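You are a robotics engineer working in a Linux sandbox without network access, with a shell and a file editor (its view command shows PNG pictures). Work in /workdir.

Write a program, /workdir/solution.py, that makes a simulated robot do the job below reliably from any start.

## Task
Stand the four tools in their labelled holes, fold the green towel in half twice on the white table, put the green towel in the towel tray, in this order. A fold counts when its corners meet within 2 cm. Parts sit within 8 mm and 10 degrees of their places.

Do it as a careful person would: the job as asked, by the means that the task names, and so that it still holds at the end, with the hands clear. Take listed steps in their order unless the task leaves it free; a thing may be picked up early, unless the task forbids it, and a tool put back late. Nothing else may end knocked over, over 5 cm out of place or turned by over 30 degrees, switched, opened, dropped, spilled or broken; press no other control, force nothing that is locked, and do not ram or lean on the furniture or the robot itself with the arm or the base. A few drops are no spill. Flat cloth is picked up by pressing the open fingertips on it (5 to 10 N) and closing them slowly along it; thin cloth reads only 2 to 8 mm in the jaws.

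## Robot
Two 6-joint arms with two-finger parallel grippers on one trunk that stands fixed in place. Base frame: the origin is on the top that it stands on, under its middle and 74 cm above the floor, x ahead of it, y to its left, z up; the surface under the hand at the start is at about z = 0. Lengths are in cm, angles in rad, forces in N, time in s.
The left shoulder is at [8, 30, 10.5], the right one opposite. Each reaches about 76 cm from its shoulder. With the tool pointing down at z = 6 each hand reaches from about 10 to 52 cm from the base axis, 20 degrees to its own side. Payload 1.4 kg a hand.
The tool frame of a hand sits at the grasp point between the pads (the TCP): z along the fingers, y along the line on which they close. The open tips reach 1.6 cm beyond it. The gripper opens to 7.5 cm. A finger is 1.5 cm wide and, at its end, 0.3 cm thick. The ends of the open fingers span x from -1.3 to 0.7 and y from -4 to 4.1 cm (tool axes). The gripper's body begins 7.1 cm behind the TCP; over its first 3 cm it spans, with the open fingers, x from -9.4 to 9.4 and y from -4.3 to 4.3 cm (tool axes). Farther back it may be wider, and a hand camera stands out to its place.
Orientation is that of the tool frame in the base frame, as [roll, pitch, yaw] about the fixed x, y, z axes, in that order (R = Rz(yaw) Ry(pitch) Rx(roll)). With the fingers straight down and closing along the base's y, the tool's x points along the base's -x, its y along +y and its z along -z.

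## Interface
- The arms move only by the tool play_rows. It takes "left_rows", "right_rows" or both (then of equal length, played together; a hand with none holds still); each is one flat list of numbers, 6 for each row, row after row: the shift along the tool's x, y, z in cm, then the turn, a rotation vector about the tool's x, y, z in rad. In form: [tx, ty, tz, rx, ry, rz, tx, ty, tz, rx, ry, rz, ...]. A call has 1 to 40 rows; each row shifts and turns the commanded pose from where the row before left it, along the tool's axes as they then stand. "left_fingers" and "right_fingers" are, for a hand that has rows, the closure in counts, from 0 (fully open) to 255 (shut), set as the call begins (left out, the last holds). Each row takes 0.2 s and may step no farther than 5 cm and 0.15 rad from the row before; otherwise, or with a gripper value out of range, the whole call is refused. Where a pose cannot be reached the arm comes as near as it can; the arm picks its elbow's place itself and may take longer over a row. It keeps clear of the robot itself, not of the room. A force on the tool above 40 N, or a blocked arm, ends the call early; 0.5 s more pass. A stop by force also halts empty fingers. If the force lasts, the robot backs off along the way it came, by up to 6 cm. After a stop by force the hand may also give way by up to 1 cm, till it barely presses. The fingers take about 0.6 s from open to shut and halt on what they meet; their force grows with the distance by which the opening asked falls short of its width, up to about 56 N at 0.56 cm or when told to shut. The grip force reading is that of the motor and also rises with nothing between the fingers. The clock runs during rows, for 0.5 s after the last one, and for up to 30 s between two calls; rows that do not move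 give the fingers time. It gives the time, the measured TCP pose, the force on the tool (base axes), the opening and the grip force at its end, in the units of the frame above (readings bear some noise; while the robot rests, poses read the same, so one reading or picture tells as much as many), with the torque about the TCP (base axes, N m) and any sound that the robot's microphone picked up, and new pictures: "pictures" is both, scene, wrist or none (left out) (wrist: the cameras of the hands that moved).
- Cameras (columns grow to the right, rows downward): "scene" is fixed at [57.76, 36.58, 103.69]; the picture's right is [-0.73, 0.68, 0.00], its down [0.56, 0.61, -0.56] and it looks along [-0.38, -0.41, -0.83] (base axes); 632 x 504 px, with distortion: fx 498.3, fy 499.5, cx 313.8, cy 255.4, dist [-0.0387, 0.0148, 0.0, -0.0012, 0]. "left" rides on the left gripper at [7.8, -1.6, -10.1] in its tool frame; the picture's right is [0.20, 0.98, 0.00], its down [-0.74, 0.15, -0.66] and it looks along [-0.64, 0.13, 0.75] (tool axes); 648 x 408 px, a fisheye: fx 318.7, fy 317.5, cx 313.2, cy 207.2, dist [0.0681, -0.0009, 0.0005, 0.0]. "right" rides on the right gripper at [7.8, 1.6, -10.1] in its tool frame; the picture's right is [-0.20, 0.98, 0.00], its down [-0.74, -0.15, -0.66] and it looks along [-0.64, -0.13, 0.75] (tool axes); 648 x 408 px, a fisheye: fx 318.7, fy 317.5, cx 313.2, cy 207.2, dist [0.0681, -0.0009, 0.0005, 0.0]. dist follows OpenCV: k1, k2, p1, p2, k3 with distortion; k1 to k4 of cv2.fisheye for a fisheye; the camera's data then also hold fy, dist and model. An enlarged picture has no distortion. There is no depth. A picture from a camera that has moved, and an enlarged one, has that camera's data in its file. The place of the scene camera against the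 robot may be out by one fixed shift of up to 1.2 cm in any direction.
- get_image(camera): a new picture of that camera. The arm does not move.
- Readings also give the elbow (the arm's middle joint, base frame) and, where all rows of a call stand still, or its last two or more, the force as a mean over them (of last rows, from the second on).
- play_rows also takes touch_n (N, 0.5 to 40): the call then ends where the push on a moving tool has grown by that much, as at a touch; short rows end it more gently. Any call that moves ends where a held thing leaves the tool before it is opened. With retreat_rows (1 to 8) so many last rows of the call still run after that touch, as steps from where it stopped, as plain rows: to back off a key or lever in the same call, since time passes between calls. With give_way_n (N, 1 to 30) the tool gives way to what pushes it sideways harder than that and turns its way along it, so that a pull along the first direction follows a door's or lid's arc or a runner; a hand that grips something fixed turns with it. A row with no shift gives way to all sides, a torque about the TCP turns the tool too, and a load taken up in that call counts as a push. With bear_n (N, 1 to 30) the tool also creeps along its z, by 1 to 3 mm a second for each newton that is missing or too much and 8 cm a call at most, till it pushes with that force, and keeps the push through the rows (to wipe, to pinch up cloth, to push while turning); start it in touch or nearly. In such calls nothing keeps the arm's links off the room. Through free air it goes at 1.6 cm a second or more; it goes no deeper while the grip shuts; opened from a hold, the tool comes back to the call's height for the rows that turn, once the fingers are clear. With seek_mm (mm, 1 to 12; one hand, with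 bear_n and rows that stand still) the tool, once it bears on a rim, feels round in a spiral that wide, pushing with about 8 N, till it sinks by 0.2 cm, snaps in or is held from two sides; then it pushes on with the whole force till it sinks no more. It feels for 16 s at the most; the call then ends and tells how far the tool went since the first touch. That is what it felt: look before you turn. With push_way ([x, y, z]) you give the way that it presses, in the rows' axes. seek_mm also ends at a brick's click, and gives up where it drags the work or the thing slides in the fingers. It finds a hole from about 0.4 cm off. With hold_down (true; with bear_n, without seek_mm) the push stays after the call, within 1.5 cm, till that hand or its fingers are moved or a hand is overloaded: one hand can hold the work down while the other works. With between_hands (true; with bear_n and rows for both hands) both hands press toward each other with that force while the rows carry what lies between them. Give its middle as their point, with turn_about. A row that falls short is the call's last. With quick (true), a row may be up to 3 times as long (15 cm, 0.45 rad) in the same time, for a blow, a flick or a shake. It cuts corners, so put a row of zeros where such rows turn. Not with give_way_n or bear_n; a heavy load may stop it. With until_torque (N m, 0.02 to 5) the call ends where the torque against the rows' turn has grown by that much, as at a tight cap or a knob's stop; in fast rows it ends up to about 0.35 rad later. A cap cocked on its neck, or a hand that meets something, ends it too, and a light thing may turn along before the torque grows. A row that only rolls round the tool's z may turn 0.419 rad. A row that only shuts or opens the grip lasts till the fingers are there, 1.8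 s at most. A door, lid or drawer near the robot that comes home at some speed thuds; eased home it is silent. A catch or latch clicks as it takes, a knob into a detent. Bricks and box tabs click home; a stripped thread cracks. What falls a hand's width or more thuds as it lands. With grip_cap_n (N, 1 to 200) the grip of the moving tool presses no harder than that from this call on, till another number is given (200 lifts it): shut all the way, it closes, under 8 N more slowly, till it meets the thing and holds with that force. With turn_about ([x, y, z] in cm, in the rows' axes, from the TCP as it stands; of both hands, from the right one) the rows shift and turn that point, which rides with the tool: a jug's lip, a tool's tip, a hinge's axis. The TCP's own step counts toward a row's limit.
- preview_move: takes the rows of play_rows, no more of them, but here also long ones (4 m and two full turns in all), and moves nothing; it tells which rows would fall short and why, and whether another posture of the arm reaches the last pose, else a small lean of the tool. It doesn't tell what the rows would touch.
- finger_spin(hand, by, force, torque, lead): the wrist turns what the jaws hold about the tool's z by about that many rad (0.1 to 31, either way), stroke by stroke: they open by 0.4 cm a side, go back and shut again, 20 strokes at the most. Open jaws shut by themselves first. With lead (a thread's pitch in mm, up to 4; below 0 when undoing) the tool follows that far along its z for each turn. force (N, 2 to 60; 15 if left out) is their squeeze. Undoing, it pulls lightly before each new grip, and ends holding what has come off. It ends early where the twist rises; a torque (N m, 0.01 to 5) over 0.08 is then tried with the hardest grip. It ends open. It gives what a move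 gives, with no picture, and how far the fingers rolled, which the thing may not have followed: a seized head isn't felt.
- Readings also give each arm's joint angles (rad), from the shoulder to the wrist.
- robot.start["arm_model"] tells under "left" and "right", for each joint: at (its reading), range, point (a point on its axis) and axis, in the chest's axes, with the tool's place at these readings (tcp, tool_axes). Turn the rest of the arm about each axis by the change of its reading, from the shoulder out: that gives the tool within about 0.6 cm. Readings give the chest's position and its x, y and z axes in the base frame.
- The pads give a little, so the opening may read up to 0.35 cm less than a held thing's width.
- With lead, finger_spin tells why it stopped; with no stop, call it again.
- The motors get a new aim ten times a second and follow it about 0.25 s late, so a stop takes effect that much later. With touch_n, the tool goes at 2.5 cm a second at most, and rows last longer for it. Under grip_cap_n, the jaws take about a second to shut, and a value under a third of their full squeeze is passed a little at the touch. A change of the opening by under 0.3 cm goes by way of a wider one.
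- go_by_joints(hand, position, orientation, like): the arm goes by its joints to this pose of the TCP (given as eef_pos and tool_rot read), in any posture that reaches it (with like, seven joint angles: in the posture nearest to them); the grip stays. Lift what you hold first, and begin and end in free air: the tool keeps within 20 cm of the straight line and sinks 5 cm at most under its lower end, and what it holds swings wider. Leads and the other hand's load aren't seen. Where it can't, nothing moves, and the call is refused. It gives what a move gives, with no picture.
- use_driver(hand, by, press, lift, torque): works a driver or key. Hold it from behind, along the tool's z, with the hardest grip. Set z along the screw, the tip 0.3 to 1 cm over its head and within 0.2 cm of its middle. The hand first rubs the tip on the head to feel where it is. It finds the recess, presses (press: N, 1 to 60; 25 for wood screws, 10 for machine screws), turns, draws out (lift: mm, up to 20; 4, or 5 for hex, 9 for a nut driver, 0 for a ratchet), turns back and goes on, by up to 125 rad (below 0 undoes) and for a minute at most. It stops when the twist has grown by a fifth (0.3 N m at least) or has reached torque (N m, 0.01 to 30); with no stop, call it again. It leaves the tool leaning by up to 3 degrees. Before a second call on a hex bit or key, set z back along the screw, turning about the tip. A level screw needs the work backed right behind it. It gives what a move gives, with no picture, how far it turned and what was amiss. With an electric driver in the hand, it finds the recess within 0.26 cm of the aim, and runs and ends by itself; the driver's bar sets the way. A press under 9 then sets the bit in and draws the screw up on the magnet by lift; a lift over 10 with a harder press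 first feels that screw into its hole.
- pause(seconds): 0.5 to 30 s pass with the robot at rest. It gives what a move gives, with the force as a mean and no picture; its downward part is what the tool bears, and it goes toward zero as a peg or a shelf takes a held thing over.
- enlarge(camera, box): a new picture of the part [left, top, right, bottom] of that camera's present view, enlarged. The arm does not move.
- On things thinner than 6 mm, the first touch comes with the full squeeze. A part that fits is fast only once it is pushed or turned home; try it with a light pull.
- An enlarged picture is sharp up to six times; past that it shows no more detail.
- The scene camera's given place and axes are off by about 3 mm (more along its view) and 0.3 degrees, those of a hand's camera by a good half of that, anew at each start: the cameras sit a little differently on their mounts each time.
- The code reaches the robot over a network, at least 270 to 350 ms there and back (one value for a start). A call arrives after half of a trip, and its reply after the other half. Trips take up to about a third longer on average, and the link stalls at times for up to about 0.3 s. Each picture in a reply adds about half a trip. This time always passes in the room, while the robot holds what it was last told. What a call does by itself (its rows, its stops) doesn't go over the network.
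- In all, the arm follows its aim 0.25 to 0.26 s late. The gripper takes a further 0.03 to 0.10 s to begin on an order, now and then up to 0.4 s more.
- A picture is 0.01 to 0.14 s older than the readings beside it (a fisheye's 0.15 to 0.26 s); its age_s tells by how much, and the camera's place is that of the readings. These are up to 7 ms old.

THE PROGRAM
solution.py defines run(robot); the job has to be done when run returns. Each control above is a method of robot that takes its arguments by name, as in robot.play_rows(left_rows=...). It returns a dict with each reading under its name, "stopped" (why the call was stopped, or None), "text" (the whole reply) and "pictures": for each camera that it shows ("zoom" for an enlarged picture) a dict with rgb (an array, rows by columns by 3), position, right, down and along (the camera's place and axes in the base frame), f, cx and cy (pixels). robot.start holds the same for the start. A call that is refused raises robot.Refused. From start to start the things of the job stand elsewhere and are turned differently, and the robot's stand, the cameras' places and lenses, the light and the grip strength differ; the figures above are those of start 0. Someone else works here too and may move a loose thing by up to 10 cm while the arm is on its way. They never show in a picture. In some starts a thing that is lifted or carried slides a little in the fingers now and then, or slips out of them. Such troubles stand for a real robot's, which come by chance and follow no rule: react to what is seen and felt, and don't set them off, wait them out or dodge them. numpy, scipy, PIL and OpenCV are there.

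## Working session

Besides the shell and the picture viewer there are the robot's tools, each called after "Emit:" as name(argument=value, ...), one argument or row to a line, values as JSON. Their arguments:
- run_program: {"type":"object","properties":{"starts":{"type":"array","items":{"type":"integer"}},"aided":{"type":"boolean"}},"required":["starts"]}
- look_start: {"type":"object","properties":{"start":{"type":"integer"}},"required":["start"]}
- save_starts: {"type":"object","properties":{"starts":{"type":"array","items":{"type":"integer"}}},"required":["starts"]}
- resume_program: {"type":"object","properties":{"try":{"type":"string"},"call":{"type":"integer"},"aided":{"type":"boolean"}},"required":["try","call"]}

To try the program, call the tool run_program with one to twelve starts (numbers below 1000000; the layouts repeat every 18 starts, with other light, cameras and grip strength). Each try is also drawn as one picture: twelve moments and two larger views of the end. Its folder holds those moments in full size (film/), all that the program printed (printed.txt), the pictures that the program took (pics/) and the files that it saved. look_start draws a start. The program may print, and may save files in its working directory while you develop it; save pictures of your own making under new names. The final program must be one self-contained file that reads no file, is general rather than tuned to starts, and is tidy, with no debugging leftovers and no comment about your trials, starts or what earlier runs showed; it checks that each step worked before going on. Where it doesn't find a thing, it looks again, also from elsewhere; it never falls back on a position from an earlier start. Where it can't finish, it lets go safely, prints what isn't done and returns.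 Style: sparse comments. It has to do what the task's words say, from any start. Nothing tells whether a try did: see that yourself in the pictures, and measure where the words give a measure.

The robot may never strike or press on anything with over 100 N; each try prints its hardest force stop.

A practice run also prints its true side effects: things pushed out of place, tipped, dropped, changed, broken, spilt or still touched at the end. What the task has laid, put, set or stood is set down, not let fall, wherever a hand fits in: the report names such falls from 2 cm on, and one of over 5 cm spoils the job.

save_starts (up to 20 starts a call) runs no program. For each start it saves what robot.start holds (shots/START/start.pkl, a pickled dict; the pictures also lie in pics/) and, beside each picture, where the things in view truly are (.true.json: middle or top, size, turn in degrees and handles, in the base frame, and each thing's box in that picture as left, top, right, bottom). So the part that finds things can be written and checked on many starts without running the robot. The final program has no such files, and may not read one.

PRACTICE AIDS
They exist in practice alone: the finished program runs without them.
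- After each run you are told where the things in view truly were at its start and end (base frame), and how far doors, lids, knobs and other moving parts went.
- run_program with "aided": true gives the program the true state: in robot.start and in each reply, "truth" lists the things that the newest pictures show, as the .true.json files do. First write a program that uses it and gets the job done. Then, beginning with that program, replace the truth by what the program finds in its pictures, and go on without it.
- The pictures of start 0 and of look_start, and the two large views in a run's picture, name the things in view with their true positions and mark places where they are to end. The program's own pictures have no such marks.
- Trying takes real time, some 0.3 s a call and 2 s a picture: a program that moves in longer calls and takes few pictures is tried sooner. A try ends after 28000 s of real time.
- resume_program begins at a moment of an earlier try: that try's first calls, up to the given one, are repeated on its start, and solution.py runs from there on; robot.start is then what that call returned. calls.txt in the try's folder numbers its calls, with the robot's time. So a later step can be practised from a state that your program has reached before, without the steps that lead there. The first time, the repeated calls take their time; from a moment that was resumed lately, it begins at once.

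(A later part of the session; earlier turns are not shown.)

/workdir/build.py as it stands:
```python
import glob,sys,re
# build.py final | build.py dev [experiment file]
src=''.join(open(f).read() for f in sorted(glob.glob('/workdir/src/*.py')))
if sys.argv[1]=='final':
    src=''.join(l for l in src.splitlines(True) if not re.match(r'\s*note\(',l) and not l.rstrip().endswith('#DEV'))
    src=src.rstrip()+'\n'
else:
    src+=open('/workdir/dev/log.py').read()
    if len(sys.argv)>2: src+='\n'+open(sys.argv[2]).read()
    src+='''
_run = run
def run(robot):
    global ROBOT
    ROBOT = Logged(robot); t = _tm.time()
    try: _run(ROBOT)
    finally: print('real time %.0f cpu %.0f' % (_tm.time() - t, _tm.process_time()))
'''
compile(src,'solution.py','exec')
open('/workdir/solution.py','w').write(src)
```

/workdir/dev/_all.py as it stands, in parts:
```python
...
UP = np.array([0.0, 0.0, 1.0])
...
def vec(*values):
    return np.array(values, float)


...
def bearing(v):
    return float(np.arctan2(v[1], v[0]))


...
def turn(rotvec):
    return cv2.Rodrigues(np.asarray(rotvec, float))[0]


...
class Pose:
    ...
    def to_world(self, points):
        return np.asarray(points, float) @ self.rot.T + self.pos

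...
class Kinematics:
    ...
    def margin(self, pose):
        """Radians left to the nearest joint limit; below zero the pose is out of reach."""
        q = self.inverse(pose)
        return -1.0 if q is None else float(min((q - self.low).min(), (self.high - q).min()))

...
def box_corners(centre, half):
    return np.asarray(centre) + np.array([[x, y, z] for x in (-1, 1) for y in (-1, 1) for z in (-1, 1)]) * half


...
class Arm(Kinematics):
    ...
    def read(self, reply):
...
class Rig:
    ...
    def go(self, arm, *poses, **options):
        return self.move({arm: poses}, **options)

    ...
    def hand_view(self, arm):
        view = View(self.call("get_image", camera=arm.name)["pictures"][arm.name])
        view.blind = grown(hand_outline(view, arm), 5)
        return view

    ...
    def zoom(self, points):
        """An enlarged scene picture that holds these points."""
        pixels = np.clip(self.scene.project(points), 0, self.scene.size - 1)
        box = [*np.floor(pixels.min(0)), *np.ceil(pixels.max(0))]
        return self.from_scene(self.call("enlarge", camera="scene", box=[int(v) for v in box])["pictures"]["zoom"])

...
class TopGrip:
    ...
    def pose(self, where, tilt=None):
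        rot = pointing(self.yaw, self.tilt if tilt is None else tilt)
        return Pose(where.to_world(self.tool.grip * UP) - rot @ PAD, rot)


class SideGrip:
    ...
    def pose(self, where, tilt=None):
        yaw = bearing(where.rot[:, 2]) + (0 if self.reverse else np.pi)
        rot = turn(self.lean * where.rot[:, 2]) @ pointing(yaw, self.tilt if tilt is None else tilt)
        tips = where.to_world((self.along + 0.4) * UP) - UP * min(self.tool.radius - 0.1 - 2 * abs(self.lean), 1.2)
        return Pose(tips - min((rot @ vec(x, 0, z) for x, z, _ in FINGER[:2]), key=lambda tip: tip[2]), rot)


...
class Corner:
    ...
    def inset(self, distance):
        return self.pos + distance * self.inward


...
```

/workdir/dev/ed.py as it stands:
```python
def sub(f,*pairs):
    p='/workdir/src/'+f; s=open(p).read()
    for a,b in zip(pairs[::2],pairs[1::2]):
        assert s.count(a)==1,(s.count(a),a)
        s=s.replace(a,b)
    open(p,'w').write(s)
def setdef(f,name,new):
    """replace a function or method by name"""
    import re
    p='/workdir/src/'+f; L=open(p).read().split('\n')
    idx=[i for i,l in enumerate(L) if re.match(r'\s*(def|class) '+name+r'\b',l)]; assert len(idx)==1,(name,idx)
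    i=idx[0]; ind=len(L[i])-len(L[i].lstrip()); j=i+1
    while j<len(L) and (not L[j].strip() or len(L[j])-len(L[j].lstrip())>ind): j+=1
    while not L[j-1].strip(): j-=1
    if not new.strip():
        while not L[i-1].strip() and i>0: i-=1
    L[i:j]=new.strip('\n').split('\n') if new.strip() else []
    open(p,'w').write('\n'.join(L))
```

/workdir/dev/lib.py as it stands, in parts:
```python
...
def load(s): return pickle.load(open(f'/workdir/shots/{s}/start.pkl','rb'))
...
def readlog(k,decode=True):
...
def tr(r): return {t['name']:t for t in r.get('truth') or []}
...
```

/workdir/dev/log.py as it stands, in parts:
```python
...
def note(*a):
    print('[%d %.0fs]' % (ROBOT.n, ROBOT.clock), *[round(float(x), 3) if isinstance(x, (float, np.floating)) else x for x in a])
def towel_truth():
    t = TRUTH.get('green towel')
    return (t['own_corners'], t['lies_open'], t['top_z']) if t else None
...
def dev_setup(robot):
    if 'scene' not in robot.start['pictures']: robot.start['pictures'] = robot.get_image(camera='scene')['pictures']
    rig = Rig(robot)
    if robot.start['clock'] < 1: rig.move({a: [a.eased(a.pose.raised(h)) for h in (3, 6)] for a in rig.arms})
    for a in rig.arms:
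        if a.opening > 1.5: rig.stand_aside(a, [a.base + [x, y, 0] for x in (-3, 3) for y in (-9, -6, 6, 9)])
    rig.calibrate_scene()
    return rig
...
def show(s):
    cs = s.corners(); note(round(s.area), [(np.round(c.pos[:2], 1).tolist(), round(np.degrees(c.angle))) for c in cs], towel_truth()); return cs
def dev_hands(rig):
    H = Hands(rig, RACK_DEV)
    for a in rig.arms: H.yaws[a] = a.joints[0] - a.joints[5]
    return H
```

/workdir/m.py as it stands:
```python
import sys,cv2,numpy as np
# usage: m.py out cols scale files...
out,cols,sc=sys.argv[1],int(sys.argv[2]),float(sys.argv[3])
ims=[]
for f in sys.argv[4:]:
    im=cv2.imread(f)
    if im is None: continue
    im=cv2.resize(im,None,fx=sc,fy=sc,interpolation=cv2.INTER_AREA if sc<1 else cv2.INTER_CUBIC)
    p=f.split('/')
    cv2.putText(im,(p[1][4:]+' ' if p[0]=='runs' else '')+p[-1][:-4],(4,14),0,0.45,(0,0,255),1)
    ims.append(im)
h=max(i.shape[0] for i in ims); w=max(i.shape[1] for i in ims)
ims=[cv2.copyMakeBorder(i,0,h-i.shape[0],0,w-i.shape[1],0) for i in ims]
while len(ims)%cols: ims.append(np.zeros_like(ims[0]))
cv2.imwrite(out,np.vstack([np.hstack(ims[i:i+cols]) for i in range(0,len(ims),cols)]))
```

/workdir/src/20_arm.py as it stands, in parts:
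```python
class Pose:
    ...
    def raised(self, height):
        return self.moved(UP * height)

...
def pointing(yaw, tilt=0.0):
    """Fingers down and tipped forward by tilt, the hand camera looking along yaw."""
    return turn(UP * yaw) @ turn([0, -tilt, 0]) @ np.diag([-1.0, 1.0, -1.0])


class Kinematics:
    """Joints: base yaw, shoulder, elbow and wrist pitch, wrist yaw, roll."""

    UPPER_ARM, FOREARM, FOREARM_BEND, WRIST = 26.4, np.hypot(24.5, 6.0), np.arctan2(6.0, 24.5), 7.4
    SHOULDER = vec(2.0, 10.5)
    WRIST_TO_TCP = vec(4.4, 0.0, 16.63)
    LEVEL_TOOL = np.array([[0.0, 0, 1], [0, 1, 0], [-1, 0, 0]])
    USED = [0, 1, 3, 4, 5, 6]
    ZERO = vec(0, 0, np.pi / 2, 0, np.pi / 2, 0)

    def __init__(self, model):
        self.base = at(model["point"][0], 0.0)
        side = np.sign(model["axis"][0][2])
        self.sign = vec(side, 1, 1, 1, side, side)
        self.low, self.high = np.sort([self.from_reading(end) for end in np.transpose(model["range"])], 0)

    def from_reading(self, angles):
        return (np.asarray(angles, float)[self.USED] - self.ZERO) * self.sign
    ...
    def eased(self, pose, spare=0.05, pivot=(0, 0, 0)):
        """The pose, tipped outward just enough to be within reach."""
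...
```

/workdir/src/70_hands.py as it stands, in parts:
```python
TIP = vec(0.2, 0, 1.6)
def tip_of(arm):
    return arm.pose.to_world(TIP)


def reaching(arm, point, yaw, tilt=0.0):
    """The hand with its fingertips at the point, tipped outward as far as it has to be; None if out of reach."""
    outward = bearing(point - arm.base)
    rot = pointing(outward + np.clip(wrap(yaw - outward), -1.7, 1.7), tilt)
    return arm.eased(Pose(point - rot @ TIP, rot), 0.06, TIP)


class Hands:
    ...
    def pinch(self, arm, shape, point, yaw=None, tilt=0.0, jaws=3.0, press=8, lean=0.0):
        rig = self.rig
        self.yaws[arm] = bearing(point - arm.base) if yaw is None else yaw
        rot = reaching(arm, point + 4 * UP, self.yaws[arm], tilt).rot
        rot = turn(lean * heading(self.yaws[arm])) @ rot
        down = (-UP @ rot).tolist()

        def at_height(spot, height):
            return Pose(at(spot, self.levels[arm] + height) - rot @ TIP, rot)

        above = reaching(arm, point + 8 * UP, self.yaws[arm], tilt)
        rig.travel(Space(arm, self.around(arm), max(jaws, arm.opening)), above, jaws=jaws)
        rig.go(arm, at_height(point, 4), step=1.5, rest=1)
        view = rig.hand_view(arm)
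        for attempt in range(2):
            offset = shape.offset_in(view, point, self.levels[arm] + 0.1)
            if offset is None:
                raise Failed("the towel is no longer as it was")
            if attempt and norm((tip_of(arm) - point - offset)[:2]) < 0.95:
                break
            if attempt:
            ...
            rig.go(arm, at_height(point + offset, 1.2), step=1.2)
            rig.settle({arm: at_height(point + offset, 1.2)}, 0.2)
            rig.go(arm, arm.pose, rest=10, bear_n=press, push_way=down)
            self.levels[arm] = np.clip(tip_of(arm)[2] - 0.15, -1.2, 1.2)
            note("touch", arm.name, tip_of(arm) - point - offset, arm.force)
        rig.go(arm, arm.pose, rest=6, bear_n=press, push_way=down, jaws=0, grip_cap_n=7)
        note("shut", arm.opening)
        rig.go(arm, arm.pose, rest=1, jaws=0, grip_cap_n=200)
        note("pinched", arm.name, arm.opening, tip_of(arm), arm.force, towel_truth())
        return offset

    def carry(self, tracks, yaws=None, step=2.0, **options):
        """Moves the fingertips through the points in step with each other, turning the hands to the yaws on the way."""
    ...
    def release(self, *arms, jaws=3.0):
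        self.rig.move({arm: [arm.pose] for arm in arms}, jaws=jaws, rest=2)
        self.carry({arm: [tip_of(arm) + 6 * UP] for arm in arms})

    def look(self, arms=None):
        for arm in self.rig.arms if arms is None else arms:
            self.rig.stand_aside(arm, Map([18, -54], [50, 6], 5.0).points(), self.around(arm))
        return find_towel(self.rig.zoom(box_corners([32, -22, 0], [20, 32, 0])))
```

```bash
cd /workdir && cat > dev/a27.py <<'E'
exec(open('/workdir/dev/lib.py').read())
L=readlog(int(sys.argv[1]),False); side=sys.argv[2]
arm=Arm(side,L[0][3])
for n in range(int(sys.argv[3]),int(sys.argv[4])):
    k=L[n][2]; r=L[n][3]; p=arm.pose
    for row in np.reshape(k.get(side+'_rows',[]),(-1,6)): p=Pose(p.to_world(row[:3]),p.rot@turn(row[3:]))
    arm.read(r); t=tr(r).get('green towel')
    print(n,L[n][1][:4],{a:b for a,b in k.items() if a in('bear_n','grip_cap_n',side+'_fingers')},'cmd',p.to_world(TIP),'tip',tip_of(arm),'F',arm.force,'o',arm.opening,r.get(side+'_finger_force'),'m %.2f'%arm.margin(arm.pose),t and t['own_corners'][int(sys.argv[5])], r.get(side+'_torque'))
E
python3 dev/a27.py 16 left 7 45 2; grep '!' runs/016_start4/printed.txt | cut -c1-250 | head -5; python3 m.py v/m.png 3 0.7 $(ls runs/016_start4/pics/*left.png | sed -n '1,3p')
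```

```text
7 play {'left_fingers': 170} cmd [ 45.32 -11.2    1.88] tip [ 39.05 -10.9    8.63] F [-0.3 -0.7 -1. ] o 2.47 0.1 m 0.16 [42.1, -9.5, 0.4] [0.0, -0.01, 0.03]
8 play {} cmd [ 39.16 -10.71   4.  ] tip [ 39.14 -10.73   4.  ] F [ 0.2 -1.2  0.1] o 2.47 0.0 m 0.31 [42.1, -9.5, 0.4] [0.04, 0.01, 0.03]
9 get_ {} cmd [ 39.14 -10.73   4.  ] tip [ 39.14 -10.73   4.  ] F [ 0.2 -1.2  0.1] o 2.47 None m 0.31 [42.1, -9.5, 0.4] None
10 play {} cmd [ 39.56 -11.21   1.2 ] tip [ 39.6  -11.36   1.53] F [ 2.  -2.4  1.5] o 2.47 0.1 m 0.41 [42.1, -9.5, 0.4] [-0.02, 0.02, -0.02]
11 play {} cmd [ 39.56 -11.21   1.2 ] tip [ 39.48 -11.04   0.76] F [ 3.9 -5.1  0.6] o 2.47 0.0 m 0.43 [42.1, -9.4, 0.1] [0.1, -0.01, 0.0]
12 play {} cmd [ 39.56 -11.21   1.2 ] tip [ 39.61 -11.26   1.24] F [-3.3  4.1 -0.8] o 2.47 0.0 m 0.40 [42.1, -9.4, 0.2] [-0.05, -0.03, 0.05]
13 play {'bear_n': 10} cmd [ 39.61 -11.26   1.24] tip [ 39.69 -11.33   0.55] F [ 2.56 -3.6   6.18] o 2.47 0.1 m 0.50 [42.1, -9.5, 0.1] [0.05, 0.08, -0.03]
14 play {'bear_n': 10, 'grip_cap_n': 7, 'left_fingers': 255} cmd [ 39.69 -11.33   0.55] tip [ 40.04 -11.99   0.47] F [ 0.13 -0.71 10.75] o 0.0 24.8 m 0.57 [41.9, -11.9, 0.1] [0.03, 0.05, 0.03]
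15 play {'grip_cap_n': 200, 'left_fingers': 255} cmd [ 40.04 -11.99   0.47] tip [ 40.04 -11.99   0.47] F [-0.49 -0.16 10.32] o 0.0 25.0 m 0.57 [41.9, -11.9, 0.1] [0.07, 0.08, -0.01]
16 play {'left_fingers': 153} cmd [ 40.04 -11.99   0.47] tip [ 40.57 -11.82   0.51] F [-1.78  2.39  8.14] o 3.01 0.1 m 0.57 [41.5, -11.4, 0.1] [-0.02, 0.12, 0.02]
17 play {} cmd [ 40.57 -11.82   6.51] tip [ 40.05 -11.49   2.87] F [-3.7  4.9 -1.8] o 3.01 0.0 m 0.27 [42.6, -10.3, 0.8] [-0.03, -0.04, -0.06]
18 play {} cmd [16.68 19.   16.42] tip [16.95 18.96 16.61] F [-0.2 -1.8  0.7] o 3.01 0.0 m 0.16 [42.6, -10.3, 0.8] [-0.01, -0.02, 0.01]
19 enla {} cmd [16.95 18.96 16.61] tip [16.95 18.96 16.61] F [-0.2 -1.8  0.7] o 3.01 None m 0.16 [42.6, -10.3, 0.8] None
20 play {'left_fingers': 170} cmd [ 39.29 -11.29   8.  ] tip [ 39.02 -11.07   7.74] F [-5.1  5.4 -3.5] o 2.5 0.1 m 0.30 [42.6, -10.3, 0.8] [-0.03, 0.0, 0.05]
21 play {} cmd [ 39.29 -11.29   4.4 ] tip [ 39.2  -11.37   4.41] F [ 0.9 -0.1  0.1] o 2.5 0.1 m 0.22 [42.6, -10.3, 0.8] [0.0, 0.02, 0.02]
22 get_ {} cmd [ 39.2  -11.37   4.41] tip [ 39.2  -11.37   4.41] F [ 0.9 -0.1  0.1] o 2.5 None m 0.22 [42.6, -10.3, 0.8] None
23 play {} cmd [ 39.39 -11.79   1.6 ] tip [ 39.47 -11.79   1.23] F [ 4.8 -5.7  1.1] o 2.5 0.1 m 0.35 [42.6, -10.3, 0.8] [0.03, 0.03, 0.0]
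24 play {} cmd [ 39.39 -11.79   1.6 ] tip [ 39.46 -11.77   1.33] F [ 2.4 -1.4  0.4] o 2.5 0.0 m 0.35 [42.6, -10.3, 0.8] [0.03, 0.04, 0.0]
25 play {} cmd [ 39.39 -11.79   1.6 ] tip [ 39.38 -11.71   1.51] F [-1.   0.5 -0.9] o 2.5 0.1 m 0.36 [42.6, -10.3, 0.8] [-0.02, 0.03, 0.01]
26 play {'bear_n': 10} cmd [ 39.38 -11.71   1.51] tip [ 39.55 -11.95   0.63] F [ 2.95 -3.83  4.78] o 2.5 0.1 m 0.49 [42.8, -10.5, 0.3] [0.01, 0.12, -0.04]
27 play {'bear_n': 10, 'grip_cap_n': 7, 'left_fingers': 255} cmd [ 39.55 -11.95   0.63] tip [ 39.96 -12.49   0.43] F [ 0.04 -0.38  9.89] o 0.0 29.2 m 0.57 [44.2, -10.4, 0.2] [-0.02, 0.05, 0.02]
28 play {'grip_cap_n': 200, 'left_fingers': 255} cmd [ 39.96 -12.49   0.43] tip [ 39.94 -12.52   0.45] F [-2.11  2.16  9.1 ] o 0.0 29.2 m 0.58 [44.2, -10.4, 0.2] [0.03, 0.04, -0.04]
29 play {'left_fingers': 153} cmd [ 39.94 -12.52   0.45] tip [ 40.51 -12.47   0.63] F [-1.88  3.48  8.91] o 2.97 0.1 m 0.57 [44.0, -11.1, 0.5] [-0.06, 0.09, 0.01]
30 play {} cmd [ 40.51 -12.47   6.63] tip [ 39.66 -11.96   2.2 ] F [ 2.  -2.9  1.1] o 2.99 0.1 m 0.36 [44.1, -10.8, 0.4] [0.02, 0.0, -0.03]
31 play {} cmd [16.68 19.   16.42] tip [16.8  18.93 16.46] F [ 0.1 -0.6  1.8] o 2.99 0.1 m 0.17 [44.1, -10.8, 0.4] [0.01, 0.0, -0.01]
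32 enla {} cmd [16.8  18.93 16.46] tip [16.8  18.93 16.46] F [ 0.1 -0.6  1.8] o 2.99 None m 0.17 [44.1, -10.8, 0.4] None
33 play {'left_fingers': 170} cmd [ 40.99 -11.72   8.  ] tip [ 40.86 -11.21   7.91] F [ 1.8 -1.8  0.9] o 2.52 0.0 m 0.27 [44.1, -10.8, 0.4] [0.06, 0.05, 0.02]
34 play {} cmd [ 40.99 -11.72   4.48] tip [ 41.1  -11.95   4.52] F [ 2.8 -3.2  2. ] o 2.52 0.2 m 0.37 [44.1, -10.8, 0.4] [0.01, 0.01, 0.04]
35 get_ {} cmd [ 41.1  -11.95   4.52] tip [ 41.1  -11.95   4.52] F [ 2.8 -3.2  2. ] o 2.52 None m 0.37 [44.1, -10.8, 0.4] None
36 play {} cmd [ 41.09 -12.12   1.68] tip [ 41.1  -12.06   1.24] F [ 4.4 -5.4  0.2] o 2.52 0.1 m 0.49 [44.1, -10.8, 0.4] [0.04, 0.02, -0.03]
37 play {} cmd [ 41.09 -12.12   1.68] tip [ 40.96 -12.1    1.37] F [ 1.5 -3.   0.9] o 2.52 0.1 m 0.49 [44.1, -10.8, 0.4] [-0.01, 0.02, -0.02]
38 play {} cmd [ 41.09 -12.12   1.68] tip [ 41.14 -12.25   2.04] F [-1.5  2.6 -0.8] o 2.52 0.1 m 0.47 [44.1, -10.8, 0.4] [-0.01, -0.03, -0.04]
39 play {} cmd [ 41.09 -12.12   1.68] tip [ 41.03 -12.01   1.49] F [-5.9  5.2 -2.1] o 2.52 0.1 m 0.49 [44.1, -10.8, 0.4] [-0.01, -0.05, 0.04]
40 play {'bear_n': 10} cmd [ 41.03 -12.01   1.49] tip [ 41.48 -12.63   0.64] F [ 2.02 -2.35  4.5 ] o 2.52 0.0 m 0.61 [44.6, -11.5, 0.1] [0.1, -0.04, 0.06]
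41 play {'bear_n': 10, 'grip_cap_n': 7, 'left_fingers': 255} cmd [ 41.48 -12.63   0.64] tip [ 42.18 -13.09   0.51] F [ 0.49 -0.16  9.14] o 0.01 30.9 m 0.68 [44.3, -12.7, 0.1] [0.07, -0.04, 0.02]
42 play {'grip_cap_n': 200, 'left_fingers': 255} cmd [ 42.18 -13.09   0.51] tip [ 42.12 -13.13   0.55] F [-0.43  0.54  8.84] o 0.01 31.1 m 0.68 [44.3, -12.7, 0.1] [0.04, 0.0, 0.04]
43 play {'left_fingers': 153} cmd [ 42.12 -13.13   0.55] tip [ 41.81 -13.5    0.6 ] F [-2.39  2.32  7.68] o 3.0 0.1 m 0.69 [45.2, -12.4, 0.1] [0.03, -0.1, 0.01]
44 play {} cmd [ 41.81 -13.5    6.6 ] tip [ 41.24 -12.54   2.45] F [ 4.9 -5.3  0.9] o 3.02 0.0 m 0.46 [45.0, -11.7, 0.1] [-0.02, -0.01, 0.01]
```

View /workdir/v/m.png

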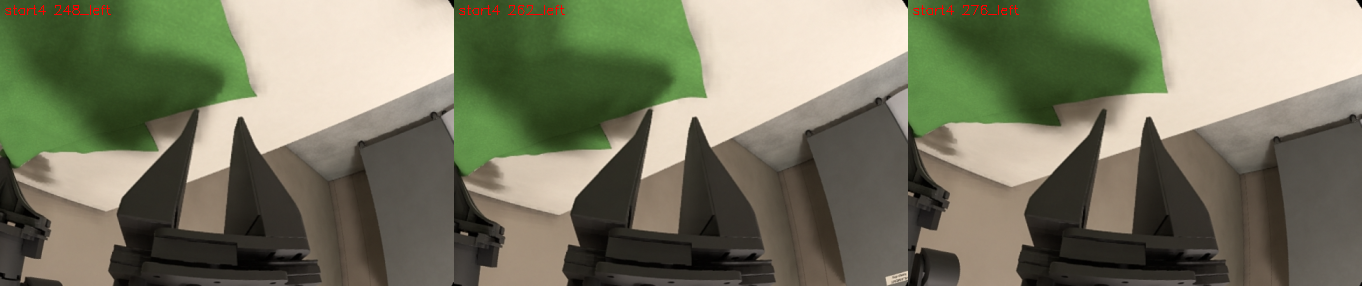

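```bash
cd /workdir && python3 - <<'E'
exec(open('/workdir/dev/ed.py').read())
sub('20_arm.py','''np.transpose(model["range"])], 0)
''','''np.transpose(model["range"])], 0)
        self.low[2] = max(self.low[2], self.STRAIGHTEST_ELBOW)
''','''    SHOULDER = vec(2.0, 10.5)
''','''    SHOULDER, STRAIGHTEST_ELBOW = vec(2.0, 10.5), -0.85
''')
E
cat > dev/a28.py <<'E'
exec(open('/workdir/dev/lib.py').read())
a=Arm('right',load(0))
for z in (0,4,8,20,33,45,53):
  for roll in (0,1.0,1.7):
    print(z,roll,[ (r, (lambda p: p and round(np.degrees(np.arccos(-p.rot[2,2]))))(reaching(a,a.base+[r,0,z],roll))) for r in (12,16,20,30,40,44,47,50,53,56,60,64,68)])
E
python3 dev/a28.py
cat > dev/e6.py <<'E'
def run(robot):
    rig = dev_setup(robot); L, R = rig.arms; H = dev_hands(rig)
    H.carry({L: [tip_of(L) + [-9, 0, 1]], R: [tip_of(R) + [-2, 2, 1]]})
    H.release(L)
    for lean in (0, 0.07, -0.07):
        s = H.look([L]); cs = show(s)
        c = max([c for c in cs if c.pos[0] > 30], key=lambda c: c.pos[1])
        H.pinch(L, s, c.inset(2.8), yaw=bearing(c.pos - L.base) - 1.6, lean=lean)
        if L.opening > 0.08: break
        H.release(L)
    else: return
    H.carry({L: [tip_of(L) + 10 * UP, vec(26, 1, 33)], R: [tip_of(R) + 10 * UP, vec(26, -33, 33)]}, {L: H.yaws[L] + 0.6, R: 1.39}, rest=3)
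    rig.zoom(box_corners([26, -17, 16], [8, 26, 18]))
    way = [(20, 31), (20, 27), (23, 23), (31, 17), (39, 9), (43.5, 3), (44, 0.5)]
    H.carry({L: [vec(x, 1, z) for x, z in way], R: [vec(x, -33, z) for x, z in way]})
    s = H.look([]); cs = show(s)
    rig.hand_view(L); rig.hand_view(R)
    H.release(L, R)
    rig.hand_view(L); rig.hand_view(R)
    s = H.look(); cs = show(s)
E
python3 build.py dev dev/e6.py
```

```text
0 0 [(12, 0), (16, 0), (20, 0), (30, 0), (40, 0), (44, 0), (47, 6), (50, 12), (53, 20), (56, 26), (60, 34), (64, 42), (68, 52)]
0 1.0 [(12, 0), (16, 0), (20, 0), (30, 0), (40, 0), (44, 0), (47, 2), (50, 8), (53, 14), (56, 22), (60, 30), (64, 38), (68, 48)]
0 1.7 [(12, 0), (16, 0), (20, 0), (30, 0), (40, 0), (44, 0), (47, 0), (50, 2), (53, 8), (56, 14), (60, 22), (64, 32), (68, 42)]
4 0 [(12, 0), (16, 0), (20, 0), (30, 0), (40, 0), (44, 2), (47, 10), (50, 16), (53, 22), (56, 28), (60, 36), (64, 46), (68, 54)]
4 1.0 [(12, 0), (16, 0), (20, 0), (30, 0), (40, 0), (44, 0), (47, 4), (50, 12), (53, 18), (56, 24), (60, 32), (64, 40), (68, 50)]
4 1.7 [(12, 0), (16, 0), (20, 0), (30, 0), (40, 0), (44, 0), (47, 0), (50, 4), (53, 12), (56, 18), (60, 26), (64, 34), (68, 44)]
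8 0 [(12, 0), (16, 0), (20, 0), (30, 0), (40, 0), (44, 8), (47, 14), (50, 20), (53, 26), (56, 32), (60, 40), (64, 48), (68, 58)]
8 1.0 [(12, 0), (16, 0), (20, 0), (30, 0), (40, 0), (44, 4), (47, 10), (50, 16), (53, 22), (56, 28), (60, 36), (64, 44), (68, 52)]
8 1.7 [(12, 0), (16, 0), (20, 0), (30, 0), (40, 0), (44, 0), (47, 4), (50, 8), (53, 14), (56, 20), (60, 28), (64, 38), (68, 46)]
20 0 [(12, 30), (16, 20), (20, 16), (30, 14), (40, 20), (44, 26), (47, 30), (50, 36), (53, 40), (56, 46), (60, 54), (64, 60), (68, 68)]
20 1.0 [(12, 32), (16, 22), (20, 16), (30, 14), (40, 18), (44, 20), (47, 26), (50, 32), (53, 36), (56, 42), (60, 48), (64, 56), (68, 64)]
20 1.7 [(12, 38), (16, 26), (20, 18), (30, 12), (40, 14), (44, 16), (47, 20), (50, 24), (53, 30), (56, 36), (60, 42), (64, 50), (68, 58)]
33 0 [(12, None), (16, 50), (20, 46), (30, 40), (40, 46), (44, 50), (47, 54), (50, 58), (53, 62), (56, 66), (60, 72), (64, 78), (68, 88)]
33 1.0 [(12, None), (16, 50), (20, 46), (30, 38), (40, 42), (44, 46), (47, 50), (50, 54), (53, 58), (56, 62), (60, 68), (64, 74), (68, 84)]
33 1.7 [(12, None), (16, 50), (20, 44), (30, 36), (40, 36), (44, 40), (47, 42), (50, 46), (53, 50), (56, 56), (60, 62), (64, 68), (68, 76)]
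45 0 [(12, None), (16, 72), (20, 68), (30, 66), (40, 72), (44, 74), (47, 78), (50, 80), (53, 84), (56, 88), (60, 94), (64, 102), (68, None)]
45 1.0 [(12, None), (16, None), (20, 66), (30, 62), (40, 68), (44, 70), (47, 74), (50, 76), (53, 80), (56, 84), (60, 90), (64, 98), (68, None)]
45 1.7 [(12, None), (16, None), (20, 64), (30, 58), (40, 60), (44, 64), (47, 66), (50, 70), (53, 72), (56, 76), (60, 82), (64, 92), (68, 104)]
53 0 [(12, None), (16, None), (20, 86), (30, 84), (40, 88), (44, 92), (47, 94), (50, 96), (53, 100), (56, 104), (60, None), (64, None), (68, None)]
53 1.0 [(12, None), (16, None), (20, 82), (30, 82), (40, 84), (44, 88), (47, 90), (50, 92), (53, 96), (56, 100), (60, 108), (64, None), (68, None)]
53 1.7 [(12, None), (16, None), (20, 76), (30, 74), (40, 78), (44, 80), (47, 82), (50, 86), (53, 90), (56, 94), (60, 102), (64, None), (68, None)]
```

Emit:
resume_program(
  try="014_start4",
  call=196,
  aided=true,
)

```text
start 4: the program ran to its end; ended at 526 s after 42 calls; force stops 0; side effects: tw towel is still touched; picture: runs/017_start4/film.png
truly, at the start (base frame, cm): plate cleaner bottle middle [26.1, -28.1, 5.8], turned 116.0 degrees; bed glue tube middle [33.8, -38.1, 4.6], turned 105.0 degrees; nozzle needle tube middle [26.3, -47.2, 3.7], turned 93.0 degrees; nozzle brush middle [32.8, -53.0, 1.0], turned -110.0 degrees; green towel middle [26.6, -9.2, 1.6], its own corners [[21.3, -13.7, 0.1], [30.3, -19.5, 1.0], [28.5, 3.7, 0.1], [23.9, 1.1, 0.1]], 24% lying open; white table top [15.5, -14.0, 0.0], turned -90.0 degrees; tray top [30.0, 16.4, 0.4], turned 87.0 degrees; red motor plug middle [35.3, 43.8, 0.6], turned -180.0 degrees; towel tray middle [30.0, 16.4, 1.3], turned 87.0 degrees; blue motor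 plug middle [40.0, 48.8, 0.6], turned -180.0 degrees; green motor plug middle [25.9, 44.8, 0.6], turned -180.0 degrees; yellow motor plug middle [30.6, 49.8, 0.6], turned -180.0 degrees
truly, at the end (base frame, cm): plate cleaner bottle middle [15.6, -53.2, 6.2], turned 45.0 degrees; bed glue tube middle [15.5, -48.3, 5.0], turned 55.0 degrees; nozzle needle tube middle [15.6, -43.8, 4.1], turned 63.0 degrees; nozzle brush middle [15.4, -39.3, 6.9], turned -17.0 degrees; green towel middle [26.8, -18.5, 0.6], its own corners [[40.3, -21.0, 0.2], [25.0, -41.4, 1.2], [42.4, -10.2, 0.2], [16.5, 3.1, 0.1]], 55% lying open; white table top [15.5, -14.0, 0.0], turned -90.0 degrees; tray top [30.0, 16.4, 0.4], turned 87.0 degrees; towel tray middle [30.0, 16.4, 1.3], turned 87.0 degrees
[25.0, -41.4, 1.2], [39.8, -6.9, 0.4], [13.5, 4.3, 0.1]], 0.54, 3.4)
[5 445s] carried [(array([12.55,  2.92,  7.48]), 2.95, array([-1.2,  0.3, -0.3]))] ([[40.3, -20.9, 0.2], [25.0, -41.4, 1.2], [39.8, -6.9, 0.4], [12.1, 1.8, 0.1]], 0.55, 3.1)
[6 445s] 655 [([22.2, -34.7], 121), ([26.4, -38.3], 72), ([40.0, -20.8], 94), ([39.5, -7.1], 98), ([12.5, 1.7], 99)] ([[40.3, -20.9, 0.2], [25.0, -41.4, 1.2], [39.8, -6.9, 0.4], [12.1, 1.8, 0.1]], 0.55, 3.1)
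[6 445s] route 0 0 0 1.659
[9 452s] match [-0.1  0.2] 0.952
[12 458s] touch left [0.12 0.02 0.46] [ 0.89 -2.15  4.58]
[12 458s] match [-0.1  0.3] 0.953
[13 463s] shut 0.0
[14 464s] pinched left 0.0 [37.19 -8.2   0.29] [-0.38 -1.18  7.84] ([[40.3, -21.0, 0.2], [24.9, -41.4, 1.2], [41.0, -8.5, 0.3], [13.7, 2.5, 0.1]], 0.55, 3.1)
[16 468s] carried [(array([37.33, -8.38,  3.42]), 3.01, array([-3.3,  4.9, -1.7]))] ([[40.3, -21.0, 0.2], [24.9, -41.4, 1.2], [40.8, -8.0, 0.1], [13.7, 2.5, 0.1]], 0.55, 3.1)
[16 468s] route 0 0 0 3.528
[18 473s] 657 [([22.0, -34.2], 122), ([26.2, -38.3], 72), ([40.0, -20.8], 95), ([40.6, -8.1], 93), ([14.1, 2.3], 101)] ([[40.3, -21.0, 0.2], [24.9, -41.4, 1.2], [40.8, -8.0, 0.1], [13.7, 2.5, 0.1]], 0.55, 3.1)
[18 473s] route 0 0 0 3.769
[21 480s] match [-0.3  0.1] 0.943
[25 487s] touch left [ 0.38 -0.3   0.69] [ 0.87 -1.94  4.47]
[25 487s] match [-0.3  0.2] 0.943
[26 491s] shut 0.06
[27 492s] pinched left 0.06 [38.46 -9.78  0.33] [-0.16  0.01  6.53] ([[40.3, -21.0, 0.2], [25.0, -41.4, 1.2], [42.0, -9.8, 0.4], [15.2, 2.9, 0.1]], 0.55, 3.1)
[29 496s] carried [(array([38.2 , -9.59,  3.27]), 2.97, array([-2.7,  4.7, -1.7]))] ([[40.3, -21.0, 0.2], [25.0, -41.4, 1.2], [41.6, -9.0, 0.2], [15.2, 2.9, 0.1]], 0.55, 3.1)
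[29 496s] route 0 0 0 3.438
[31 501s] 659 [([22.1, -34.3], 123), ([26.3, -38.3], 73), ([40.0, -20.8], 96), ([41.3, -9.2], 95), ([15.7, 2.7], 101), ([13.2, -3.5], 133)] ([[40.3, -21.0, 0.2], [25.0, -41.4, 1.2], [41.6, -9.0, 0.2], [15.2, 2.9, 0.1]], 0.55, 3.1)
[31 501s] route 0 0 0 3.688
[34 509s] match [-0.3  0.2] 0.947
[38 516s] touch left [ 0.11 -0.05  0.56] [ 1.83 -3.25  3.65]
[38 516s] match [-0.4  0.2] 0.948
[39 521s] shut 0.0
[40 522s] pinched left 0.0 [ 38.73 -10.13   0.31] [ 0.22 -0.75  7.51] ([[40.3, -21.0, 0.2], [25.0, -41.4, 1.2], [42.7, -10.8, 0.3], [16.5, 3.0, 0.1]], 0.55, 3.1)
[42 525s] carried [(array([ 38.61, -10.47,   3.57]), 3.01, array([ 1.7, -2.3, -0.1]))] ([[40.3, -21.0, 0.2], [25.0, -41.4, 1.2], [42.4, -10.2, 0.2], [16.5, 3.1, 0.1]], 0.55, 3.1)
real time 176 cpu 1
```

```bash
cd /workdir && cat > dev/a27.py <<'E'
exec(open('/workdir/dev/lib.py').read())
L=readlog(int(sys.argv[1]),False); side=sys.argv[2]
arm=Arm(side,L[0][3])
def tl(p): return np.round(np.degrees(np.arcsin(p.rot[2,:2])),1)
for n in range(int(sys.argv[3]),int(sys.argv[4])):
    k=L[n][2]; r=L[n][3]; p=arm.pose
    if side+'_rows' not in k: continue
    for row in np.reshape(k.get(side+'_rows',[]),(-1,6)): p=Pose(p.to_world(row[:3]),p.rot@turn(row[3:]))
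    arm.read(r)
    print(n,[b for a,b in k.items() if a in('bear_n','grip_cap_n',side+'_fingers')],'cmd',p.to_world(TIP),tl(p),'tip',tip_of(arm),tl(arm.pose),'F',arm.force,'o',arm.opening,'q',arm.joints[1:4])
for n in sys.argv[5:]: print([l for l in L[int(n)][3]['text'].split('\n') if not l.startswith(('left_','right_','chest','truth'))])
E
python3 dev/a27.py 17 left 7 30 12 13 15 16
```

```text
7 [153] cmd [46.11 -8.83  1.77] [-1.4  9.5] tip [36.87 -8.52  8.33] [-1.3  8.7] F [-4.1  4.9 -3. ] o 2.95 q [ 0.81 -0.77  1.38]
8 [] cmd [36.94 -8.36  4.  ] [-0.5  4. ] tip [36.87 -8.27  4.17] [-0.4  4. ] F [-4.2  5.9 -1.8] o 2.95 q [ 0.9  -0.77  1.37]
10 [] cmd [36.84 -8.16  1.2 ] [-0.5  4. ] tip [36.77 -8.18  0.71] [-0.3  3.4] F [ 1.7 -1.5  0.3] o 2.95 q [ 0.9  -0.63  1.24]
11 [] cmd [36.84 -8.16  1.2 ] [-0.5  4. ] tip [36.9  -8.1   1.13] [-0.5  3.9] F [-1.8  0.8 -1.5] o 2.95 q [ 0.88 -0.62  1.24]
12 [8] cmd [36.9  -8.1   1.13] [-0.5  3.9] tip [36.96 -8.14  0.46] [-0.5  5.1] F [ 0.89 -2.15  4.58] o 2.95 q [ 0.86 -0.55  1.17]
13 [8, 7, 255] cmd [36.96 -8.14  0.46] [-0.5  5.1] tip [37.19 -8.2   0.29] [-0.   5.5] F [-0.43 -1.11  8.47] o 0.0 q [ 0.86 -0.55  1.16]
14 [200, 255] cmd [37.19 -8.2   0.29] [-0.   5.5] tip [37.19 -8.2   0.29] [-0.   5.5] F [-0.38 -1.18  7.84] o 0.0 q [ 0.86 -0.55  1.16]
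15 [153] cmd [37.19 -8.2   0.29] [-0.   5.5] tip [38.04 -9.33  0.52] [-0.1  9. ] F [ 0.77 -2.    7.86] o 2.98 q [ 0.85 -0.54  1.1 ]
16 [] cmd [38.04 -9.33  6.52] [-1.1 10. ] tip [37.33 -8.38  3.42] [-1.3  4.5] F [-3.3  4.9 -1.7] o 3.01 q [ 0.9  -0.74  1.33]
17 [] cmd [16.68 19.   16.42] [-18.9   0. ] tip [16.85 18.87 16.65] [-19.9  -0.5] F [-0.2 -0.5 -1.8] o 3.01 q [-0.57  0.42  1.37]
19 [153] cmd [38.02 -9.18  8.  ] [-1.4 12. ] tip [38.14 -8.36  7.71] [-1.5 11.8] F [-2.2  3.8 -1.5] o 3.01 q [ 0.76 -0.64  1.25]
20 [] cmd [38.02 -9.18  4.31] [-0.9 12. ] tip [37.98 -9.49  4.6 ] [-0.8 12.4] F [ 3.7 -3.5  0.5] o 3.01 q [ 0.77 -0.54  1.12]
22 [] cmd [37.72 -9.08  1.51] [-0.9 12. ] tip [37.63 -9.07  1.27] [-0.8 11.5] F [ 1.7 -2.7  1.1] o 3.01 q [ 0.77 -0.42  1.01]
23 [] cmd [37.72 -9.08  1.51] [-0.9 12. ] tip [37.71 -9.09  1.2 ] [-0.7 11.7] F [ 1.  -1.2  0.2] o 3.01 q [ 0.77 -0.41  1.  ]
24 [] cmd [37.72 -9.08  1.51] [-0.9 12. ] tip [37.85 -9.03  1.38] [-0.9 11.9] F [-1.3  2.7  0.1] o 3.01 q [ 0.77 -0.41  1.  ]
25 [8] cmd [37.85 -9.03  1.38] [-0.9 11.9] tip [38.1  -9.39  0.69] [-0.6 13.6] F [ 0.87 -1.94  4.47] o 3.01 q [ 0.76 -0.36  0.94]
26 [8, 7, 255] cmd [38.1  -9.39  0.69] [-0.6 13.6] tip [38.46 -9.78  0.33] [-0.6 15.1] F [-0.54  0.45  5.41] o 0.06 q [ 0.76 -0.34  0.89]
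27 [200, 255] cmd [38.46 -9.78  0.33] [-0.6 15.1] tip [38.46 -9.78  0.33] [-0.6 15.1] F [-0.16  0.01  6.53] o 0.06 q [ 0.76 -0.34  0.89]
28 [153] cmd [38.46 -9.78  0.33] [-0.6 15.1] tip [ 39.24 -10.8    0.79] [-0.4 18.3] F [ 0.31 -1.38  6.47] o 2.93 q [ 0.76 -0.33  0.83]
29 [] cmd [ 39.24 -10.8    6.79] [-1.5 13.9] tip [38.2  -9.59  3.27] [-1.7  7.5] F [-2.7  4.7 -1.7] o 2.97 q [ 0.91 -0.75  1.28]
['clock: 458.3', "left joints allow a turn about the tool's z of: [0.524, -3.665]"]
['clock: 462.7', "left joints allow a turn about the tool's z of: [0.524, -3.665]"]
['clock: 465.9', "left joints allow a turn about the tool's z of: [0.524, -3.665]"]
['clock: 467.7', "left joints allow a turn about the tool's z of: [0.524, -0.524]"]
```

```bash
cd /workdir && python3 - <<'E'
exec(open('/workdir/dev/ed.py').read())
sub('70_hands.py','''        rot = reaching(arm, point + 4 * UP, self.yaws[arm], tilt).rot
''','''        rot = pointing(self.yaws[arm], tilt)
''','''        rig.go(arm, at_height(point, 4), step=1.5, rest=1)''','''        rig.go(arm, arm.eased(at_height(point, 4), 0.03, TIP), step=1.5, rest=1)''',
'''        note("pinched", arm.name, arm.opening, tip_of(arm), arm.force, towel_truth())
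''','''        note("pinched", arm.name, arm.opening, tip_of(arm), np.degrees(arm.pose.rot[2, :2]), arm.force, towel_truth())
        rig.go(arm, arm.pose.raised(3.5), step=1.2)
''')
sub('20_arm.py','-0.85','-0.8')
E
sed -i 's/for lean in (0, 0.07, -0.07)/for lean in (0, -0.04, 0.04, -0.08)/; s/\[-9, 0, 1\]/[-11, 1, 1]/' dev/e6.py
python3 build.py dev dev/e6.py
```

```text
(no output)
```

Emit:
resume_program(
  try="014_start4",
  call=196,
  aided=true,
)

```text
start 4: the program ran to its end; ended at 491 s after 27 calls; force stops 0; side effects: none; picture: runs/018_start4/film.png
truly, at the start (base frame, cm): plate cleaner bottle middle [26.1, -28.1, 5.8], turned 116.0 degrees; bed glue tube middle [33.8, -38.1, 4.6], turned 105.0 degrees; nozzle needle tube middle [26.3, -47.2, 3.7], turned 93.0 degrees; nozzle brush middle [32.8, -53.0, 1.0], turned -110.0 degrees; green towel middle [26.6, -9.2, 1.6], its own corners [[21.3, -13.7, 0.1], [30.3, -19.5, 1.0], [28.5, 3.7, 0.1], [23.9, 1.1, 0.1]], 24% lying open; white table top [15.5, -14.0, 0.0], turned -90.0 degrees; tray top [30.0, 16.4, 0.4], turned 87.0 degrees; red motor plug middle [35.3, 43.8, 0.6], turned -180.0 degrees; towel tray middle [30.0, 16.4, 1.3], turned 87.0 degrees; blue motor plug middle [40.0, 48.8, 0.6], turned -180.0 degrees; green motor plug middle [25.9, 44.8, 0.6], turned -180.0 degrees; yellow motor plug middle [30.6, 49.8, 0.6], turned -180.0 degrees
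truly, at the end (base frame, cm): plate cleaner bottle middle [15.6, -53.2, 6.2], turned 45.0 degrees; bed glue tube middle [15.5, -48.3, 5.0], turned 55.0 degrees; nozzle needle tube middle [15.6, -43.8, 4.1], turned 63.0 degrees; nozzle brush middle [15.4, -39.3, 6.9], turned -17.0 degrees; green towel middle [32.9, -15.7, 0.5], its own corners [[19.2, -33.2, 0.1], [47.2, -34.7, 0.1], [46.6, 3.7, 0.5], [24.9, -0.1, 0.1]], 87% lying open; white table top [15.5, -14.0, 0.0], turned -90.0 degrees; tray top [30.0, 16.4, 0.4], turned 87.0 degrees; towel tray middle [30.0, 16.4, 1.3], turned 87.0 degrees; green motor plug middle [25.9, 44.8, 0.6], turned -180.0 degrees; red motor plug middle [35.3, 43.8, 0.6], turned -180.0 degrees; yellow motor plug middle [30.6, 49.8, 0.6], turned -180.0 degrees
[2 0s] scene shift [0.17 0.04 0.18] [True, True]
[3 442s] carried [(array([10.95,  2.88,  1.67]), 0.17, array([ 1.9, -2.1,  0. ])), (array([ 24.74, -39.54,   2.23]), 0.17, array([ 2.1, -0.1, -0.4]))] ([[38.3, -19.3, 0.2], [24.7, -41.3, 1.4], [38.0, -6.2, 0.4], [11.5, 4.9, 0.1]], 0.54, 3.6)
[5 445s] carried [(array([10.53,  3.93,  7.55]), 2.95, array([ 1.2, -1.9,  0.5]))] ([[39.0, -19.9, 0.2], [24.7, -41.2, 1.1], [37.9, -6.5, 0.4], [9.6, 0.3, 0.1]], 0.55, 3.1)
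[6 445s] 651 [([26.2, -38.2], 70), ([38.7, -19.9], 96), ([37.6, -6.7], 100), ([10.0, 0.2], 101)] ([[39.0, -19.9, 0.2], [24.7, -41.2, 1.1], [37.9, -6.5, 0.4], [9.6, 0.3, 0.1]], 0.55, 3.1)
[6 445s] route 0 0 0 1.284
[9 452s] match [-0.2  0.2] 0.953
[11 457s] touch left [ 0.14 -0.    0.34] [ 0.64 -2.4   5.11]
[11 457s] match [-0.1  0.3] 0.95
[12 461s] shut 0.26
[13 462s] pinched left 0.22 [35.36 -8.08  0.28] [0.8  1.87] [-0.57 -1.17  9.73] ([[39.0, -19.9, 0.2], [24.7, -41.2, 1.1], [38.5, -7.6, 0.8], [11.1, 1.2, 0.1]], 0.54, 3.1)
[15 469s] carried [(array([26.01,  0.98, 32.67]), 0.22, array([ 0.93, -1.26,  1.72])), (array([ 25.95, -32.85,  32.59]), 0.17, array([ 0.42, -0.38, -1.04]))] ([[27.0, -31.6, 5.2], [27.4, -34.0, 32.3], [28.0, 3.3, 32.4], [25.1, 1.5, 9.1]], 0.15, 34.2)
[17 475s] carried [(array([44.19,  0.55,  1.26]), 0.22, array([-4.9,  3.6, -1.2])), (array([ 44.71, -32.92,   1.64]), 0.17, array([ 0.3, -0.1,  0. ]))] ([[19.2, -33.2, 0.1], [46.5, -33.8, 1.1], [46.4, 2.7, 1.7], [24.9, -0.1, 0.1]], 0.83, 2.9)
[18 475s] 558 [([20.6, -24.1], 111), ([31.3, -25.9], 123), ([41.3, -34.5], 24), ([45.3, -33.9], 79), ([44.6, 2.9], 32), ([18.6, -2.9], 62)] ([[19.2, -33.2, 0.1], [46.5, -33.8, 1.1], [46.4, 2.6, 1.6], [24.9, -0.1, 0.1]], 0.83, 2.9)
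[22 480s] carried [(array([44.31,  0.52,  6.45]), 3.0, array([ 4.6, -3.9,  1.4])), (array([ 44.34, -33.13,   6.88]), 2.98, array([-0.8, -0.3, -0.9]))] ([[19.2, -33.2, 0.1], [47.2, -34.7, 0.1], [46.6, 3.7, 0.5], [24.9, -0.1, 0.1]], 0.87, 2.9)
[24 480s] route 0 0 0 3.578
[25 486s] route 0 0 0 2.857
[27 490s] 1004 [([19.7, -32.8], 93), ([46.9, -34.5], 89), ([46.2, 3.4], 78), ([23.0, 2.2], 116)] ([[19.2, -33.2, 0.1], [47.2, -34.7, 0.1], [46.6, 3.7, 0.5], [24.9, -0.1, 0.1]], 0.87, 2.9)
real time 114 cpu 1
```

```bash
cd /workdir && python3 m.py v/m.png 3 0.7 $(ls runs/018_start4/pics/*.png | tail -7 | sed -n '1p;3,7p'); tail -1 runs/018_start4/calls.txt
```

```text
223 490.8 s enlarge
```

View /workdir/v/m.png

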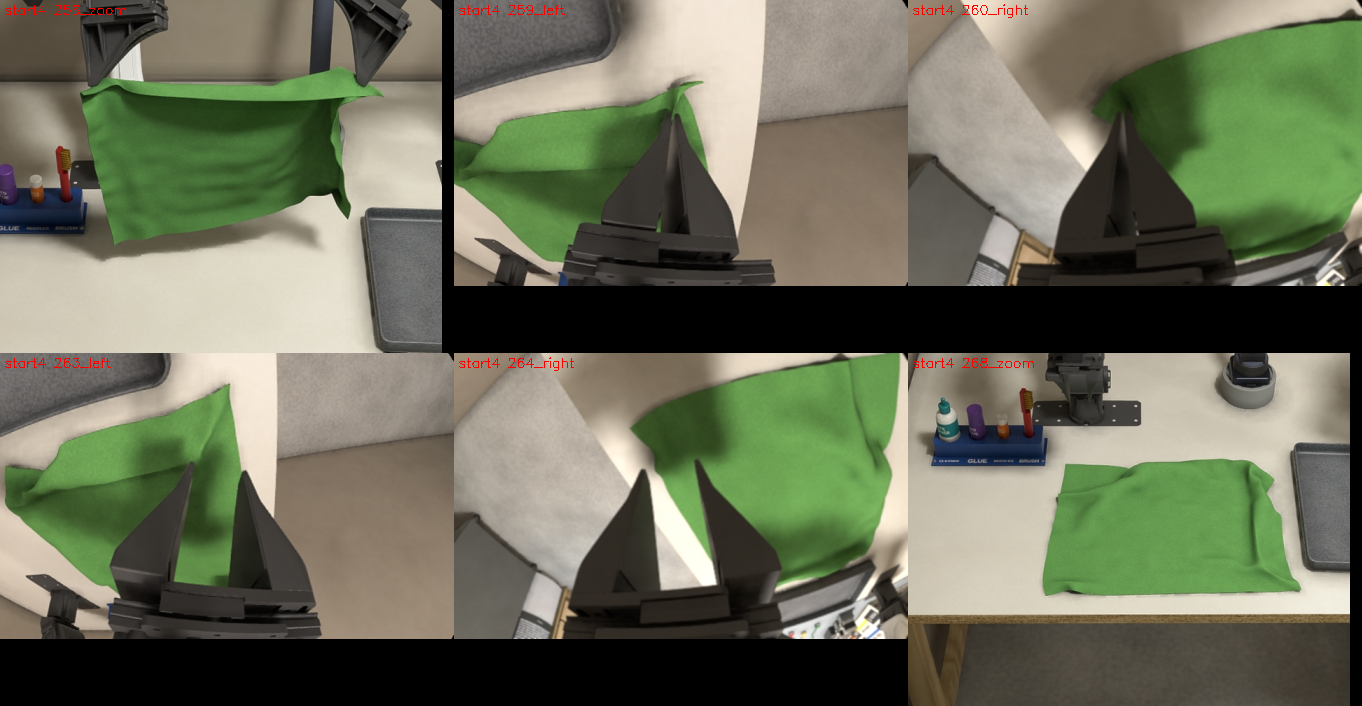

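```bash
cd /workdir
cat > dev/e7.py <<'E'
def run(robot):
    rig = dev_setup(robot); L, R = rig.arms; H = dev_hands(rig)
    def go(way, d=34, **k): H.carry({L: [vec(x, 1, z) for x, z in way], R: [vec(x, 1 - d, z) for x, z in way]}, **k)
    def rep(name): print('RES', name, towel_truth()); rig.zoom(box_corners([33, -16, 0], [19, 25, 0]))
    back = [(46, 27), (43, 23), (35, 17), (26, 9), (21, 3), (20.5, 1)]
    fwd = [(20, 27), (23, 23), (31, 17), (39, 9), (43.5, 3), (44, 1)]
    go([(46, 31)], rest=5); go(back); rep('back slow')
    go([(30, 20), (46, 31)], rest=5); go([(40, 25), (30, 18), (21, 6), (20.5, 1)], step=3.3); rep('back 3.3')
    go([(30, 20), (46, 30)], rest=5); go([(40, 25), (21, 6), (20.5, 3)], step=8, swing=0.4, quick=True); rep('back quick')
    go([(30, 20), (20, 31)], rest=5); go(fwd); rep('fwd slow')
    go([(30, 20), (20, 30)], rest=5); go([(26, 25), (43, 6), (44, 3)], step=8, swing=0.4, quick=True); rep('fwd quick')
    go([(40, 20), (46, 31), (54, 30), (54, 12), (47, 5), (21, 3), (20.5, 0.5)]); rep('edge')
    rig.hand_view(L); rig.hand_view(R)
    H.release(L, R)
    rig.hand_view(L); rig.hand_view(R)
    s = H.look(); cs = show(s)
E
sed -i 's/        note("carried", .*/        note("carried", [(tip_of(arm), arm.opening) for arm in tracks]) if VERBOSE else 0/' src/70_hands.py; echo "VERBOSE = False" >> dev/log.py; echo "VERBOSE = False" >> dev/lib.py
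python3 build.py dev dev/e7.py
```

```text
(no output)
```

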